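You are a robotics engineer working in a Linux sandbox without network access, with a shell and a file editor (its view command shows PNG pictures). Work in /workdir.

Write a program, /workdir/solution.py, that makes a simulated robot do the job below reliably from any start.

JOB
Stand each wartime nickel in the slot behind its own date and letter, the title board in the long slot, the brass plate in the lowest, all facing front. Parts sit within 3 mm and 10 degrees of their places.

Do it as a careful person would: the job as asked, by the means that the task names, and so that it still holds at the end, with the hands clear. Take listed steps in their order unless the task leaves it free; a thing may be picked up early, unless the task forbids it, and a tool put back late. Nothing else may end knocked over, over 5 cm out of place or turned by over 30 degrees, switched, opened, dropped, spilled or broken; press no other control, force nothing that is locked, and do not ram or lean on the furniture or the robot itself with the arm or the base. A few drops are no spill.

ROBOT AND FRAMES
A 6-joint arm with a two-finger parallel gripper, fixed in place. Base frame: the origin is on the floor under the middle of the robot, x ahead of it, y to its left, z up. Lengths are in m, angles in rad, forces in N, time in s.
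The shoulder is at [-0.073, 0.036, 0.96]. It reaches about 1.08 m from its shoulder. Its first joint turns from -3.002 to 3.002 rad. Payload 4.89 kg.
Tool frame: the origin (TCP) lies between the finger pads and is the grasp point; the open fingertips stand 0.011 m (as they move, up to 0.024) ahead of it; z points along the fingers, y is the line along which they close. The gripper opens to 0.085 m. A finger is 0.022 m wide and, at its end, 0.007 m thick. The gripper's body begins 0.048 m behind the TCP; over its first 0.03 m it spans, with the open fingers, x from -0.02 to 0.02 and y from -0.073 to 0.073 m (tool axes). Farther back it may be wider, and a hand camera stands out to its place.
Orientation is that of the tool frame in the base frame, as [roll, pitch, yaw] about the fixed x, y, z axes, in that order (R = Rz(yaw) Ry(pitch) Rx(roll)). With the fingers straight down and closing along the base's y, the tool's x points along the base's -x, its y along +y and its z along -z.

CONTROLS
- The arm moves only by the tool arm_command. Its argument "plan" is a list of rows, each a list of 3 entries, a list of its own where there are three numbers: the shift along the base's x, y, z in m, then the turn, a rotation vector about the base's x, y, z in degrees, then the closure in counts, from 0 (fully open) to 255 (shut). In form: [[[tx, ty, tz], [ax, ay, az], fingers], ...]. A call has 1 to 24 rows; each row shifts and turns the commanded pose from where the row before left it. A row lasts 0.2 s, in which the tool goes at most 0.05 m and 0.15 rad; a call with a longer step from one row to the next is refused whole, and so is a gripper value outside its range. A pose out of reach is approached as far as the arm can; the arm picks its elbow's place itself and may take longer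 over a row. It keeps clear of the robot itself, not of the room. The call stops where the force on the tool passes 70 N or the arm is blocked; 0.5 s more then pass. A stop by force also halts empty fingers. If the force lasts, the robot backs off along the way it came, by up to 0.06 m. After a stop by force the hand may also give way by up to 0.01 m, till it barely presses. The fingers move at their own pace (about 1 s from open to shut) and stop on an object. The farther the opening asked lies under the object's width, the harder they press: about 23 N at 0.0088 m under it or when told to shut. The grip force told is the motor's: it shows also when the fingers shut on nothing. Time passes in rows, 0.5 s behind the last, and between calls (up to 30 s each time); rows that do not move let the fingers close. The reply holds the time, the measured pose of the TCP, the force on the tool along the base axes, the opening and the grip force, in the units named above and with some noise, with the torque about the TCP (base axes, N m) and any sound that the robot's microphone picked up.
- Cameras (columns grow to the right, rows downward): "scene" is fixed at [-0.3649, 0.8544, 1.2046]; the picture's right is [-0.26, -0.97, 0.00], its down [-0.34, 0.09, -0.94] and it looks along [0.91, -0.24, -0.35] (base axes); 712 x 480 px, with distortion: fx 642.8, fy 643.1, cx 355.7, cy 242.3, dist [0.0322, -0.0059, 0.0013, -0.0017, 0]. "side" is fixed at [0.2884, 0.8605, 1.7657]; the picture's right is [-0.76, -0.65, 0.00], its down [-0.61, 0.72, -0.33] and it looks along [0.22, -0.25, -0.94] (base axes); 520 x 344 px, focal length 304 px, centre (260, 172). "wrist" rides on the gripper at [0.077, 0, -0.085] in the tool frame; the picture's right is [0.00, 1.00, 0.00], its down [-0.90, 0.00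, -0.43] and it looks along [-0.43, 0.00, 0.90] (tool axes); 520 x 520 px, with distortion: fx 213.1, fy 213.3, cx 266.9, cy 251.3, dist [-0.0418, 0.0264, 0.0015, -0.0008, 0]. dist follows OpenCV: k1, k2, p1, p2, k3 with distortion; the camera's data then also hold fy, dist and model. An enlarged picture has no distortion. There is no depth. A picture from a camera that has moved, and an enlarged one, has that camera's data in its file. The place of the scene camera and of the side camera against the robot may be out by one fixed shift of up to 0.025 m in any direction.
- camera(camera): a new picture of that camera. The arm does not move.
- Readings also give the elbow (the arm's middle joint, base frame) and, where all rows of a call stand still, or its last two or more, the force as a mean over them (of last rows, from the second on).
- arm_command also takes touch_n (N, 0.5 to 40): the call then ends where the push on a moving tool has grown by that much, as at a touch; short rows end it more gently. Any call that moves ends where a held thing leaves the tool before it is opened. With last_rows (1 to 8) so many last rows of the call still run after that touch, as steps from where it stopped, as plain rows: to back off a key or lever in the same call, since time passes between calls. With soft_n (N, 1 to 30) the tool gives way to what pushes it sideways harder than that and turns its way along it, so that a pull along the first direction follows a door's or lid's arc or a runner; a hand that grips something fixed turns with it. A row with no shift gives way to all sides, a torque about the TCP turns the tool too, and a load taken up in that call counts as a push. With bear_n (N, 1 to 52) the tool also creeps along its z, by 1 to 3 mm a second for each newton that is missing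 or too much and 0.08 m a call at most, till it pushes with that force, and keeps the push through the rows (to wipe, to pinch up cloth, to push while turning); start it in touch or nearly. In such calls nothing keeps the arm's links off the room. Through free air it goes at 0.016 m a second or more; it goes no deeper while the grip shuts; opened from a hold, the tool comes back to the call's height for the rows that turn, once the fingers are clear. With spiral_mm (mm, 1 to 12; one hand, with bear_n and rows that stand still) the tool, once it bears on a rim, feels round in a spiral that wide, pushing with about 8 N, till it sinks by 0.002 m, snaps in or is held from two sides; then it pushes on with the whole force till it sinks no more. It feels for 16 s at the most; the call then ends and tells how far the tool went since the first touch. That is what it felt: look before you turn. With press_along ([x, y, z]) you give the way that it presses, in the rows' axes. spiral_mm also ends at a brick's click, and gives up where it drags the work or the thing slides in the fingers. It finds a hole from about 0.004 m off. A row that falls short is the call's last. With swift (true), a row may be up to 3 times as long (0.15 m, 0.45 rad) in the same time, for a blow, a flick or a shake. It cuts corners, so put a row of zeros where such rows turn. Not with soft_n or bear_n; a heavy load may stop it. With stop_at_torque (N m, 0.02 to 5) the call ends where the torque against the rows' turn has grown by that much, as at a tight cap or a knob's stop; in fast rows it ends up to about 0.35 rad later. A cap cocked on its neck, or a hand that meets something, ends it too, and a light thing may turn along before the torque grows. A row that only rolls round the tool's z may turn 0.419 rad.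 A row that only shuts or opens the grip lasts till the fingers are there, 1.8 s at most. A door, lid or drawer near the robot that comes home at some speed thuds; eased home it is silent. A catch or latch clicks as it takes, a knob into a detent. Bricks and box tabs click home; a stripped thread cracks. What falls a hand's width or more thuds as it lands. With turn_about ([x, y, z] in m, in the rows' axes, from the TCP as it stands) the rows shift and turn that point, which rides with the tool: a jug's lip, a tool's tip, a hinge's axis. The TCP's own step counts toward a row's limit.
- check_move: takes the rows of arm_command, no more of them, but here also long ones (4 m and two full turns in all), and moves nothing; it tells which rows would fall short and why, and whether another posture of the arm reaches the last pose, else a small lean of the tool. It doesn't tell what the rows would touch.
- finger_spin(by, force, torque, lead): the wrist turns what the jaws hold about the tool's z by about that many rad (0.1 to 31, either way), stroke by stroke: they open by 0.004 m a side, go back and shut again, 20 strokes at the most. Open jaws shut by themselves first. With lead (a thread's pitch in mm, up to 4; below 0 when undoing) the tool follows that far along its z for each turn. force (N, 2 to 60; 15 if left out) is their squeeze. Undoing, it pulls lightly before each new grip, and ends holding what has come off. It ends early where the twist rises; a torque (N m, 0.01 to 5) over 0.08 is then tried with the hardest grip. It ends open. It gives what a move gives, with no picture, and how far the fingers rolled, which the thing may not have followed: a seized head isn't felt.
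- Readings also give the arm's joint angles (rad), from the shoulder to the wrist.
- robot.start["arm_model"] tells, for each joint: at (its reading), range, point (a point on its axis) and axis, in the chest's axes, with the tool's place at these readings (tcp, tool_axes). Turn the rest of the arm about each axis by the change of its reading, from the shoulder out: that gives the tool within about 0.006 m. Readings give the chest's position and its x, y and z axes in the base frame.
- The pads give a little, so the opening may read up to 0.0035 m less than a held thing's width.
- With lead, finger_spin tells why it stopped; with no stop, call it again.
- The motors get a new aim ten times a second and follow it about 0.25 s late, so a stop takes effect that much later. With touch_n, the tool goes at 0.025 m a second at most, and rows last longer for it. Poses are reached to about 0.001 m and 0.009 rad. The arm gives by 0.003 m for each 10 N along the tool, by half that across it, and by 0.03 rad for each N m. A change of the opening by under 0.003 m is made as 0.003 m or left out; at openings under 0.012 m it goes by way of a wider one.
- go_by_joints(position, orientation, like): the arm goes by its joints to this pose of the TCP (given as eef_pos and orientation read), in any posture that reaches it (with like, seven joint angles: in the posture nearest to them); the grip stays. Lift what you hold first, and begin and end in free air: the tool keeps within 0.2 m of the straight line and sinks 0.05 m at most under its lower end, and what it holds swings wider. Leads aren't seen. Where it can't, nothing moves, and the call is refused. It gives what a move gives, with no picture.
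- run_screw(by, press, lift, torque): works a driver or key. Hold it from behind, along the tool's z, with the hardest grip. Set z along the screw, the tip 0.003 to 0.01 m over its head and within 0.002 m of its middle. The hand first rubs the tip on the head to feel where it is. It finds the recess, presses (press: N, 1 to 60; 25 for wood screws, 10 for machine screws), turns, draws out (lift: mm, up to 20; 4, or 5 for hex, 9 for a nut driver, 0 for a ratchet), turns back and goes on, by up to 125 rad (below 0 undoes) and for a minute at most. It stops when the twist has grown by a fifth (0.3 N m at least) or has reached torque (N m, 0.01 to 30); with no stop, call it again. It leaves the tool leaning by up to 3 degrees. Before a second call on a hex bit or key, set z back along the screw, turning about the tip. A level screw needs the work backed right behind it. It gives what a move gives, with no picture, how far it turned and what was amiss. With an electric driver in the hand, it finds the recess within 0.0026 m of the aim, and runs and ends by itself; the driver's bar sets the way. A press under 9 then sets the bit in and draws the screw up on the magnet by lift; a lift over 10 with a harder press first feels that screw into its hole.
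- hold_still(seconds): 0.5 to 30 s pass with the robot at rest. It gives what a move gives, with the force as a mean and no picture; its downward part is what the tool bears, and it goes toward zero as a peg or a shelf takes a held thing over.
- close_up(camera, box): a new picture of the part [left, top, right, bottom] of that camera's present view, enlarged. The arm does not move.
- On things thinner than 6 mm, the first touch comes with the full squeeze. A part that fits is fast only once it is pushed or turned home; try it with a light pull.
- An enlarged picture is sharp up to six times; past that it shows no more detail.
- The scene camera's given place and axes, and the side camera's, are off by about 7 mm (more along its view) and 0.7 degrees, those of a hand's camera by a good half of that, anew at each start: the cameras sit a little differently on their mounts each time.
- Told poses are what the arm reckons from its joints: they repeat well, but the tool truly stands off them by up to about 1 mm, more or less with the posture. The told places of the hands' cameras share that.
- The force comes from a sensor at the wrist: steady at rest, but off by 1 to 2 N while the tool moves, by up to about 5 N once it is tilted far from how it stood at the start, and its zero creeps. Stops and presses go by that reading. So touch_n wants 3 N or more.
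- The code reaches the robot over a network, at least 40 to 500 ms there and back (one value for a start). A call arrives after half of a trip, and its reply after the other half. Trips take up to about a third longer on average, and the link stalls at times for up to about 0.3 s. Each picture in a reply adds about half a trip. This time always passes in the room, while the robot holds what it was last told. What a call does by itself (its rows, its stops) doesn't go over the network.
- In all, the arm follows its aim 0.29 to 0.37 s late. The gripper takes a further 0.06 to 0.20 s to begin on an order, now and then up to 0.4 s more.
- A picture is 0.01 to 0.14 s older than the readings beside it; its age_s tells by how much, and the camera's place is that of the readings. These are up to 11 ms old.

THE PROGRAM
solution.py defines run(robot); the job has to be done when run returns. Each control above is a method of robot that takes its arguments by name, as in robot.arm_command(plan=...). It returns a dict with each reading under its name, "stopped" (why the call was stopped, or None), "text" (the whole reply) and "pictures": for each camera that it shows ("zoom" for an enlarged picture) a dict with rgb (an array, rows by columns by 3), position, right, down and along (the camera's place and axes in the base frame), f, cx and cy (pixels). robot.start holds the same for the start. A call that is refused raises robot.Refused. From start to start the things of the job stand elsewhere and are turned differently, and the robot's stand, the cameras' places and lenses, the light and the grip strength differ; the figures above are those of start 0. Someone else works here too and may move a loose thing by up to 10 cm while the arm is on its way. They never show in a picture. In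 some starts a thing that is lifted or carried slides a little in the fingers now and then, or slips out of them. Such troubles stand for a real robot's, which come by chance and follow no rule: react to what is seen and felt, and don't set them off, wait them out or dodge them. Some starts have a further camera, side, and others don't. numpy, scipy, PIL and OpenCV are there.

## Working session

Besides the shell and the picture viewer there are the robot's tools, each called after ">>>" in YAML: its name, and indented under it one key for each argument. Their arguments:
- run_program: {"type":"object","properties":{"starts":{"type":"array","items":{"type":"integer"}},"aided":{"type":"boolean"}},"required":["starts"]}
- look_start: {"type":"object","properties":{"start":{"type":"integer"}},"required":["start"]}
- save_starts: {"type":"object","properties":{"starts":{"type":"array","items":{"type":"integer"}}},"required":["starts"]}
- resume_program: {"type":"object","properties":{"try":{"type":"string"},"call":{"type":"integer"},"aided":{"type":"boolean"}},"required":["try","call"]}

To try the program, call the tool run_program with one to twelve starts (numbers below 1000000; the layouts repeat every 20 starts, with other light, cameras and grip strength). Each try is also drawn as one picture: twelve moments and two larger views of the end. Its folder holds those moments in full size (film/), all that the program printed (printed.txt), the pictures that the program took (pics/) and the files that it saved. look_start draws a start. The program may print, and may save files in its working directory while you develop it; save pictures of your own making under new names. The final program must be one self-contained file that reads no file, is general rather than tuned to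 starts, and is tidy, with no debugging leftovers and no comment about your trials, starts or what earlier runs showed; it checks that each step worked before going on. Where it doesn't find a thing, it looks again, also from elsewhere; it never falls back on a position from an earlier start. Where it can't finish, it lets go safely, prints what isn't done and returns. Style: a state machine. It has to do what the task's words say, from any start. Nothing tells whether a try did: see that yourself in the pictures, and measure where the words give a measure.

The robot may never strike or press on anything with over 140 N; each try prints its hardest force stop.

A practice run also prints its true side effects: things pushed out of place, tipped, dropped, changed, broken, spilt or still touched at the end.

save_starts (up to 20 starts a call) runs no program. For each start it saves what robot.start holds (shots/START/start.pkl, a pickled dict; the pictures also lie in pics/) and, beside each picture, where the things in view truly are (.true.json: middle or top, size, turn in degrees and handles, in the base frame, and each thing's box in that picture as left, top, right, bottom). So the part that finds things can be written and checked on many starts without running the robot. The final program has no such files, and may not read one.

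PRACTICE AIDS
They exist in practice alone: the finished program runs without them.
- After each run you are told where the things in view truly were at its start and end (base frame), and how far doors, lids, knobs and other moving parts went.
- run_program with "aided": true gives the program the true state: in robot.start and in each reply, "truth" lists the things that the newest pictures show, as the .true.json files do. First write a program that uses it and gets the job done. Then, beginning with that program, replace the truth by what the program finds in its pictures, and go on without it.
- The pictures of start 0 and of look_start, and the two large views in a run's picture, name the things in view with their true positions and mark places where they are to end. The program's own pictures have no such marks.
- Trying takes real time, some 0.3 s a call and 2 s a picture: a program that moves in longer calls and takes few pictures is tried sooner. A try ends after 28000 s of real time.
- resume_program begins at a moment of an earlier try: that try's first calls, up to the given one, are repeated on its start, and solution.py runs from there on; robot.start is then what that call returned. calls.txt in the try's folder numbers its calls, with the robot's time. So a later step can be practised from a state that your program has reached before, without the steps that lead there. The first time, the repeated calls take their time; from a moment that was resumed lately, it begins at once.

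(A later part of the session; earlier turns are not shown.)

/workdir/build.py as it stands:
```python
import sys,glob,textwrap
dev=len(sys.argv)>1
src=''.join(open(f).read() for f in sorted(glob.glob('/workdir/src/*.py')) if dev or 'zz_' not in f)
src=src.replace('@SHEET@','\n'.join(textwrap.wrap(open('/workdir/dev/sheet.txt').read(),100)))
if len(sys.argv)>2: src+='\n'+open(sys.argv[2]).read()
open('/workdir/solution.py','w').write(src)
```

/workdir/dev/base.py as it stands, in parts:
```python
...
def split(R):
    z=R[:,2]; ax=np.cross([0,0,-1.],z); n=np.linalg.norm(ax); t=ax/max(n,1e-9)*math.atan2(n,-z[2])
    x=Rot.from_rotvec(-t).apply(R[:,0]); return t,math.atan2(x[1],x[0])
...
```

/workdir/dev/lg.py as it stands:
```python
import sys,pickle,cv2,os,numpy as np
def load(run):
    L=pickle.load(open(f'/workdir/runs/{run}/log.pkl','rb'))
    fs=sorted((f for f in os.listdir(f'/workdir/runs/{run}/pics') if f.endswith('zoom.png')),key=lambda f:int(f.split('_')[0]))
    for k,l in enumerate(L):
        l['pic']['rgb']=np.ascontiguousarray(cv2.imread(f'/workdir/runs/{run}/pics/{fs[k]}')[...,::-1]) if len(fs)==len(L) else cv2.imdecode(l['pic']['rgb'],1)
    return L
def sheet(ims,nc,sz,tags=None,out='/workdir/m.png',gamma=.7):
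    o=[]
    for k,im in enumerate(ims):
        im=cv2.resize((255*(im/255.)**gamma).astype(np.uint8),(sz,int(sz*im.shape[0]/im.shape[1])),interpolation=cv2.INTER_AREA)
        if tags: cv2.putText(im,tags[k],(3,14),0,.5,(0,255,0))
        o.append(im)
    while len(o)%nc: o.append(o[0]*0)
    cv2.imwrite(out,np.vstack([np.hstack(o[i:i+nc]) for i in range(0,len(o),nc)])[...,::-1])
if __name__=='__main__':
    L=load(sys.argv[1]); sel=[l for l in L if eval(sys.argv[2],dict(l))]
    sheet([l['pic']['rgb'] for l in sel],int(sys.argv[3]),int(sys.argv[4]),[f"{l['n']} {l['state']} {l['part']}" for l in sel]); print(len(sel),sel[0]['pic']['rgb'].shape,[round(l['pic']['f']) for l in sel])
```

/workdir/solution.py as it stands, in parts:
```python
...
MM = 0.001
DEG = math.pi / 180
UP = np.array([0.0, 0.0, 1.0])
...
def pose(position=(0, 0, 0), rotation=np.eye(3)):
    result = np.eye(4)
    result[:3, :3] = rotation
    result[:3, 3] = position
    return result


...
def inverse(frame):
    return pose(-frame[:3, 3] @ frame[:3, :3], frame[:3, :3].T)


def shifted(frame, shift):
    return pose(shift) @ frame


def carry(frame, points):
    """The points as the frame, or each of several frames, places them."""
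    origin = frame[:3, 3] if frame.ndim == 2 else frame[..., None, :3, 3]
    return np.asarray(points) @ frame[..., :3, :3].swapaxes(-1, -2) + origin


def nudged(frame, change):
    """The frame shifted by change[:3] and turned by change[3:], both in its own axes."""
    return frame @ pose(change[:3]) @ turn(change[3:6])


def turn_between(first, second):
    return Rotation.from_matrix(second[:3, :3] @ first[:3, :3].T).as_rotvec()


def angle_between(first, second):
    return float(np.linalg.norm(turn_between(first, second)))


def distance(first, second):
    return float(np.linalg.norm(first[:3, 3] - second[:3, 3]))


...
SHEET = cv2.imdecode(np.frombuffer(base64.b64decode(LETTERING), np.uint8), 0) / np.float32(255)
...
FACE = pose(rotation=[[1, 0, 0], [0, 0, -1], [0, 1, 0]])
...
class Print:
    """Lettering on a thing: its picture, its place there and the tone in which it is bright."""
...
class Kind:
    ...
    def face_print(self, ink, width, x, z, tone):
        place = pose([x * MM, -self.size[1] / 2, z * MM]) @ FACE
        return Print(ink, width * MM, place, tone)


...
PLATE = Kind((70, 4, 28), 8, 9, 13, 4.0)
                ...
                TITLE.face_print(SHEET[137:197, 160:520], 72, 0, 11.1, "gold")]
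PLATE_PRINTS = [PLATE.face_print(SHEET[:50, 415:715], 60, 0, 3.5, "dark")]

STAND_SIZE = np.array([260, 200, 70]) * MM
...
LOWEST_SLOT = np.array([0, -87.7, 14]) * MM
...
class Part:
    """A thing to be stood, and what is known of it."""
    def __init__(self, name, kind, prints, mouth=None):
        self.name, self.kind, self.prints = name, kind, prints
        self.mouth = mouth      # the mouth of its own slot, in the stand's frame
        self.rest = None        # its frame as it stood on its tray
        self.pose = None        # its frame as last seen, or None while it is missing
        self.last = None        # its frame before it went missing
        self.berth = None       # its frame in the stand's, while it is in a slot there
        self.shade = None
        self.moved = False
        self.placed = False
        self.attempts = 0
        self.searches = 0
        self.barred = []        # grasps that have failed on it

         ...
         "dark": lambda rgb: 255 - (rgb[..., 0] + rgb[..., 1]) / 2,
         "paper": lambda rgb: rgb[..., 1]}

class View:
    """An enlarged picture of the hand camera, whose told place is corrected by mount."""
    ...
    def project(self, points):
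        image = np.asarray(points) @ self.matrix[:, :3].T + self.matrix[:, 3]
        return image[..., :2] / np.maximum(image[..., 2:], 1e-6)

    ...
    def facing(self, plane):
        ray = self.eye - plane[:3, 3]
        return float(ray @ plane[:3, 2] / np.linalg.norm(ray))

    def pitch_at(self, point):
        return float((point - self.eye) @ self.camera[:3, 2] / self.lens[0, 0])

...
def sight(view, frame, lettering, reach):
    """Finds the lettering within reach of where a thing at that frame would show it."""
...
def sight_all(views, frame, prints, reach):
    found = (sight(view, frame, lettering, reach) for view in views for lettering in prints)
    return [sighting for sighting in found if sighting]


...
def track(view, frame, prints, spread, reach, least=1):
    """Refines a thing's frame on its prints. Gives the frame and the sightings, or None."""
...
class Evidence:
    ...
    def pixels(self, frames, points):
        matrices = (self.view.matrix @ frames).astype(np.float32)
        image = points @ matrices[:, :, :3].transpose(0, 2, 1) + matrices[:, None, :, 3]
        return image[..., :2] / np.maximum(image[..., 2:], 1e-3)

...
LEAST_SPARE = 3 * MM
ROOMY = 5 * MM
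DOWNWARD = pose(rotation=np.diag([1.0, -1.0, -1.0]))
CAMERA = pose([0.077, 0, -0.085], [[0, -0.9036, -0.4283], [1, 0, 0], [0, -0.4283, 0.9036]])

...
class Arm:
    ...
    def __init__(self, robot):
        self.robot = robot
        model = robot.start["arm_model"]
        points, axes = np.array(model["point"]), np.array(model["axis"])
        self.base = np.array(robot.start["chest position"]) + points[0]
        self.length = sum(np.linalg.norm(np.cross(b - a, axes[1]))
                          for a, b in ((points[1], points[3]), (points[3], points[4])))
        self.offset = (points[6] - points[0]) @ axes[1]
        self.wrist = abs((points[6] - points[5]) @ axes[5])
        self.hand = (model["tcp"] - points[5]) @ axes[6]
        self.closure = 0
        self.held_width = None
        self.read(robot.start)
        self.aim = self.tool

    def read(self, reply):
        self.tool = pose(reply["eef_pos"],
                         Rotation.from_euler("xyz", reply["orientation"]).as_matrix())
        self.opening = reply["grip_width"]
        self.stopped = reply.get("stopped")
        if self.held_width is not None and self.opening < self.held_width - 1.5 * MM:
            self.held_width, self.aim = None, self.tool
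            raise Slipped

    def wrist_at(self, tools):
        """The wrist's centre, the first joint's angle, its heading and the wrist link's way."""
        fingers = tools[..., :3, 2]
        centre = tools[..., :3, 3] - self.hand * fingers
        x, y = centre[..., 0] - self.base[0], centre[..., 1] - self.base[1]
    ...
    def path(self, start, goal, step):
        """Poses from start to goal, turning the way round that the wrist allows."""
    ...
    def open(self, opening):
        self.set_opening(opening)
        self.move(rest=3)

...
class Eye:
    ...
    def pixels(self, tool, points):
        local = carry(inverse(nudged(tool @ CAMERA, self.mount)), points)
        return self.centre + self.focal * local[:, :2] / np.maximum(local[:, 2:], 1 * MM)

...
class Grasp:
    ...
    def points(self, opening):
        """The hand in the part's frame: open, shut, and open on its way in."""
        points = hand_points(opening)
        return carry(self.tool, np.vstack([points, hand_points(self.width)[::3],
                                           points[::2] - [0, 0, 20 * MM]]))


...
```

View /workdir/m.png

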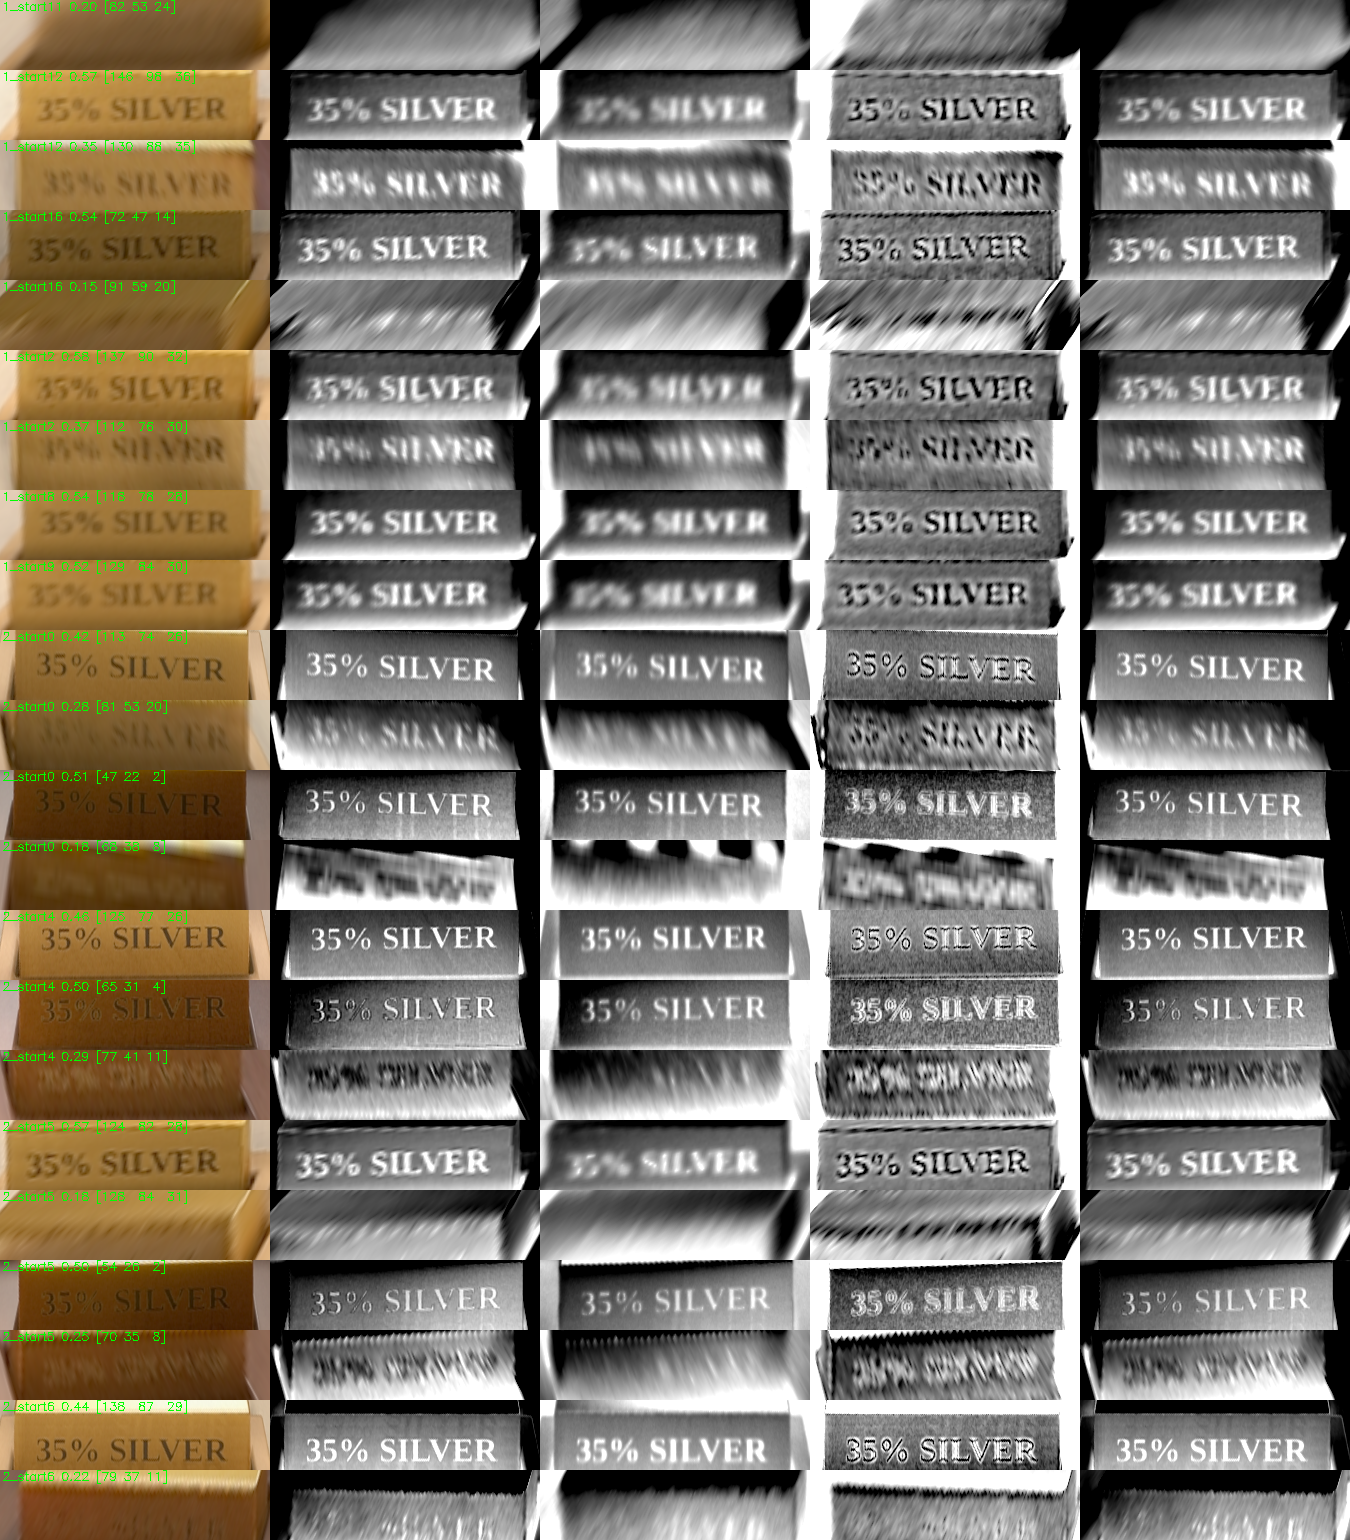

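```bash
cd /workdir && cp -r src old/src_v2 && python3 - <<'E'
import re
def sub(f,a,b,c=1):
    s=open(f).read(); assert s.count(a)>=1,(f,a); open(f,'w').write(s.replace(a,b,c))
A,B,B2,C,D,R,J=[f'src/{n}.py' for n in 'a_model b_vision b_vision2 c_arm d_plan e_room f_job'.split()]
# model
sub(A,'''PLATE_PRINTS = [PLATE.face_print(SHEET[:50, 415:715], 60, 0, 3.5, "dark")]
''','''# The brass mirrors what is around it, so its words may differ from it in colour alone, and its
# top edge shines.
PLATE_PRINTS = [PLATE.face_print(SHEET[:50, 415:715], 60, 0, 3.5, tone) for tone in ("dark", "dull")]
PLATE_EDGE = Print(np.pad(np.ones((20, 350), np.float32), 15), 76 * MM,
                   pose(UP * PLATE.size[2] / 2), "paper")
''')
sub(A,'''        self.mouth = mouth      # the mouth''','''        self.marks = prints + [PLATE_EDGE] * (kind is PLATE)
        self.mouth = mouth      # the mouth''')
sub(A,'''        self.moved = False
''','''        self.read = True        # whether its lettering has shown which way round it is
        self.moved = False
''')
sub(B,'''         "paper": lambda''','''         "dull": lambda rgb: 255 + rgb[..., 2] - rgb[..., 0],
         "paper": lambda''')
# arm
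sub(C,'''ROOMY = 5 * MM
''','''ROOMY = 5 * MM
GIVE = 0.56 * MM    # how far the commanded pose runs ahead of the tool for each newton borne
''')
sub(C,'''                self.aim = self.tool
                return False
        return True

    def press(self, force):
        """Presses straight down with that force, giving way to the sides."""
        rows = [[[0, 0, 0], [0, 0, 0], self.closure]] * 12
        self.read(self.robot.arm_command(plan=rows, bear_n=force, soft_n=1, press_along=[0, 0, -1]))
        self.aim = self.tool
''','''                self.aim = self.tool
                return False
        if rest and (distance(self.aim, self.tool) > 2 * MM
                     or angle_between(self.aim, self.tool) > 1 * DEG):
            self.aim = self.tool
        return True

    def press(self, force, soft=True):
        """Presses straight down with that force; if soft, it gives way to the sides."""
        rows = [[[0, 0, 0], [0, 0, 0], self.closure]] * 12
        reply = self.robot.arm_command(plan=rows, bear_n=force, press_along=[0, 0, -1],
                                       **({"soft_n": 1} if soft else {}))
        self.read(reply)
        self.aim = shifted(self.tool, -UP * GIVE * max(reply["force"][2], 0))
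''')
E
cat > dev/b3.py <<'E'
import sys; sys.path[:0]=['/workdir','/workdir/dev']
from lg import *
from solution import *
np.set_printoptions(precision=1,suppress=True,linewidth=200)
D=pickle.load(open('/workdir/dev/plates.pkl','rb'))
SP=np.array([20 * MM, 1 * MM, 20 * MM, 3 * DEG, 10 * DEG, 0.5 * DEG])
for d in D:
    if not d['instand'] or d['state']=='search' and d['n']%4: continue
    v=View(d['pic'],d['mount']); F=d['F']
    s=[sight(v,F,p,6*MM) for p in PLATE_PRINTS+[PLATE_EDGE]]
    r=track(v,F,PLATE_PRINTS+[PLATE_EDGE],SP,6*MM); e=inverse(F)@r[0] if r else None
    print(d['run'][2:],d['n'],d['state'][:6],f"f{v.facing(F@FACE):.2f} p{v.pitch_at(F[:3,3])*1000:.2f}",[f"{x.score:.2f}" if x else '----' for x in s],*( (len(r[1]),e[:3,3]*1000,turn_between(np.eye(4),e)/DEG) if r else ()))
E
python3 build.py && OMP_NUM_THREADS=1 python3 dev/b3.py
```

```text
0_start1 339 verify f0.45 p0.24 ['0.75', '0.82', '0.97'] 2 [ 0.8  2.6 -2.9] [-1.2  2.3  1. ]
0_start3 350 verify f0.41 p0.25 ['0.88', '0.90', '0.97'] 3 [ 0.6  2.  -2.1] [-0.3  0.3  0.2]
2_start0 407 verify f0.51 p0.27 ['0.74', '0.78', '0.99'] 3 [-1.7  1.5 -1.8] [ 0.3  1.3 -0. ]
2_start0 409 inspec f0.18 p0.63 ['----', '----', '0.95'] 1 [-2.8 -1.9 -3.2] [-9.7  2.4 -0.1]
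2_start0 415 inspec f0.51 p0.27 ['0.75', '0.79', '0.99'] 3 [-1.7  1.2 -1.8] [-1.6  0.8 -0.3]
2_start4 458 verify f0.50 p0.27 ['----', '----', '0.99'] 1 [-0.8 -0.6 -0.5] [-8.   5.7  4.9]
2_start4 460 verify f0.46 p0.26 ['----', '0.81', '0.99'] 2 [-0.8  1.9 -2.9] [-0.8 -0.4  0.3]
2_start4 464 search f0.30 p0.59 ['----', '----', '0.95'] 1 [ 0.2  0.6 -2.7] [-5.  -0.5  0.2]
2_start4 494 verify f0.49 p0.27 ['----', '----', '0.99'] 1 [-0.8 -0.6 -0.8] [-8.3  5.5  4.2]
2_start4 496 verify f0.45 p0.26 ['----', '0.80', '0.99'] 2 [-0.7  2.1 -3.5] [-1.  -0.1  0.1]
2_start4 500 search f0.27 p0.65 ['----', '----', '0.94'] 1 [ 0.1  1.1 -1.8] [-1.7 -0.3 -0. ]
2_start4 504 search f-0.02 p0.54 ['----', '----', '0.95'] 1 [ -6.1   1.3 -12.7] [ 7.8  4.4 -0.1]
2_start4 529 verify f0.51 p0.27 ['----', '0.73', '0.99'] 2 [ 0.2  3.  -3. ] [1.3 0.2 0.4]
2_start4 531 verify f0.46 p0.26 ['----', '0.82', '0.99'] 2 [-0.3  2.  -2.9] [-1.4 -0.4 -0.1]
2_start4 540 search f-0.01 p0.53 ['----', '----', '0.95'] 1 [ -6.   1. -13.] [ 6.2  5.3 -0.2]
2_start4 586 verify f0.52 p0.26 ['0.76', '0.88', '0.99'] 3 [ 0.4  2.8 -3.1] [-0.6  0.3  0. ]
2_start4 588 inspec f0.18 p0.61 ['----', '----', '0.97'] 1 [ 0.8 -1.9 -4.5] [-15.4   0.8   0. ]
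2_start4 590 inspec f0.52 p0.27 ['0.75', '0.87', '0.99'] 3 [ 0.6  2.4 -2.9] [-0.6 -0.1 -0.2]
2_start5 849 verify f0.50 p0.27 ['----', '----', '0.99'] 1 [ 0.2 -1.5 -2.5] [-8.6  1.7  2.4]
2_start5 851 verify f-0.17 p0.67 ['----', '----', '0.94'] 1 [ 0.6 -0.4 -3.9] [6.2 1.7 0.4]
2_start5 853 verify f0.45 p0.27 ['----', '0.85', '0.99'] 2 [-0.4  0.1 -3.8] [-1.7 -0.2  0.8]
2_start5 906 verify f0.50 p0.27 ['----', '----', '0.99'] 1 [-0.1 -1.6 -2.5] [-8.6  2.5  2. ]
2_start5 908 verify f-0.17 p0.67 ['----', '----', '0.94'] 1 [ 1.4 -0.6 -3.6] [ 6.5 -1.1  0.3]
2_start5 910 verify f0.46 p0.27 ['----', '0.86', '0.99'] 2 [-0.6  0.2 -4.1] [-1.6  0.4  0.2]
2_start5 912 search f0.56 p0.69 ['----', '----', '0.99'] 1 [-0.2 -0.2 -2.2] [-1.8 -0.2  0. ]
2_start5 916 search f-0.22 p0.61 ['----', '----', '0.97'] 1 [ 0.9 -0.  -3.3] [ 6.8 -0.3  0.1]
2_start5 947 verify f0.50 p0.27 ['----', '----', '0.99'] 1 [ 0.1 -1.1 -2.5] [-8.4  1.9  1.7]
2_start5 949 verify f-0.17 p0.67 ['----', '----', '0.94'] 1 [ 1.2 -0.3 -4.4] [ 6.3 -1.8  0.5]
2_start5 951 verify f0.46 p0.27 ['----', '0.85', '0.99'] 2 [-0.6  0.5 -4. ] [-1.5  0.4  0.3]
2_start5 968 search f-0.24 p0.61 ['----', '----', '0.97'] 1 [ 1.3  0.  -3.2] [ 6.4 -0.1  0.1]
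2_start5 1002 verify f0.50 p0.27 ['----', '----', '0.99'] 1 [ 0.5 -1.  -2.6] [-8.5  1.1  1.8]
2_start5 1004 verify f-0.17 p0.67 ['----', '----', '0.94'] 1 [ 1.2 -0.4 -3.7] [6.  0.7 0.5]
2_start5 1006 verify f0.45 p0.27 ['----', '0.85', '0.99'] 2 [-0.5  0.3 -3.5] [-1.6 -0.2  0.7]
2_start5 1008 search f0.56 p0.70 ['----', '----', '0.99'] 1 [ 0.1 -0.1 -1.9] [-1.5 -1.1  0.1]
2_start5 1012 search f-0.21 p0.61 ['----', '----', '0.97'] 1 [ 0.5  0.3 -2. ] [5.7 2.4 0.1]
2_start6 480 verify f0.22 p0.40 ['----', '----', '0.98'] 1 [-2.1 -1.3 -9.2] [-8.9  6.   1.3]
2_start6 482 verify f0.27 p0.41 ['----', '----', '0.98'] 1 [-1.5 -0.8 -7.5] [-7.5  4.5  1.1]
2_start6 488 search f0.04 p0.59 ['----', '----', '0.96'] 1 [ 4.3 -0.7 -5. ] [ 1.6 -6.2 -0.2]
2_start6 516 verify f0.22 p0.40 ['----', '----', '0.98'] 1 [-2.4 -0.5 -9. ] [-7.2  6.   1.8]
2_start6 518 verify f0.27 p0.41 ['----', '----', '0.98'] 1 [-1.1 -0.8 -6.5] [-7.3  4.   1.5]
2_start6 524 search f0.11 p0.59 ['----', '----', '0.95'] 1 [ 3.4 -1.  -3.2] [-1.3 -3.5 -0. ]
```

```bash
cd /workdir && cat > dev/b4.py <<'E'
import sys; sys.path[:0]=['/workdir','/workdir/dev']
from lg import *
from solution import *
np.set_printoptions(precision=2,suppress=True,linewidth=200)
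for run,a,b in (('012_start4',458,469),('012_start4',494,504),('012_start4',529,540),('012_start5',906,919),('012_start5',947,959),('012_start5',1002,1014),('012_start6',480,490)):
    L=[l for l in load(run) if a<=l['n']<=b]; V=[View(l['pic'],l['mount']) for l in L]
    F=L[0]['stand']@Part('',PLATE,[],LOWEST_SLOT).seat
    E=sight_all(V,F,[PLATE_EDGE],5*MM); T=sight_all(V,F,PLATE_PRINTS,5*MM)
    def res(x):
        G=nudged(F,x[:6]*[MM,MM,MM,DEG,DEG,DEG]); r=[x[3:4]/.3,x[6:]/30]
        for s in E:
            P=(s.points[[0,2]]+s.points[[1,3]])/2*[1+x[6]/100,1,1]; q=(s.pixels[[0,2]]+s.pixels[[1,3]])/2
            r.append((s.view.project(carry(G,P))-q).ravel()/.3)
        for s in T:
            c=np.array([0,0,3.5*MM]); P=(s.points-c)*[1+x[7]/100,1,1+x[10]/100]+c+[x[8]*MM,0,x[9]*MM]
            r.append((s.view.project(carry(G,P))-s.pixels).ravel()/.3)
        return np.concatenate(r)
    o=least_squares(res,np.zeros(11),loss='soft_l1'); print(run,len(E),len(T),o.x[:6],'edge%',o.x[6].round(2),'text% x z h%',o.x[7:],np.abs(o.fun).mean().round(2))
E
OMP_NUM_THREADS=1 python3 dev/b4.py
```

```text
012_start4 6 2 [-0.61 -0.46 -0.54 -0.05  0.65  0.65] edge% -1.56 text% x z h% [ -1.96   0.34   0.8  -13.1 ] 2.19
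012_start4 6 1 [-0.27 -0.25 -0.43 -0.06  1.13  0.5 ] edge% -1.77 text% x z h% [-1.94  0.23 -0.15 -1.01] 1.81
012_start4 6 1 [-0.42  0.07 -0.97 -0.07  0.49  0.15] edge% -1.34 text% x z h% [-1.61  0.21  0.22 -3.23] 1.6
012_start5 7 1 [-0.76 -0.59 -1.22 -0.09  0.33  0.15] edge% -1.33 text% x z h% [-1.24 -0.02 -0.49 -3.06] 2.0
012_start5 7 1 [-0.44 -0.35 -0.66 -0.09  0.25  0.21] edge% -1.51 text% x z h% [-1.34 -0.02 -0.58 -4.25] 1.87
012_start5 7 1 [-0.23 -0.46 -0.69 -0.09  0.18 -0.16] edge% -1.36 text% x z h% [-1.34 -0.12 -0.23 -4.23] 2.02
012_start6 6 0 [ 0.7  -0.15 -0.62 -0.    0.14 -0.45] edge% -0.41 text% x z h% [ 0. -0.  0. -0.] 0.8
```

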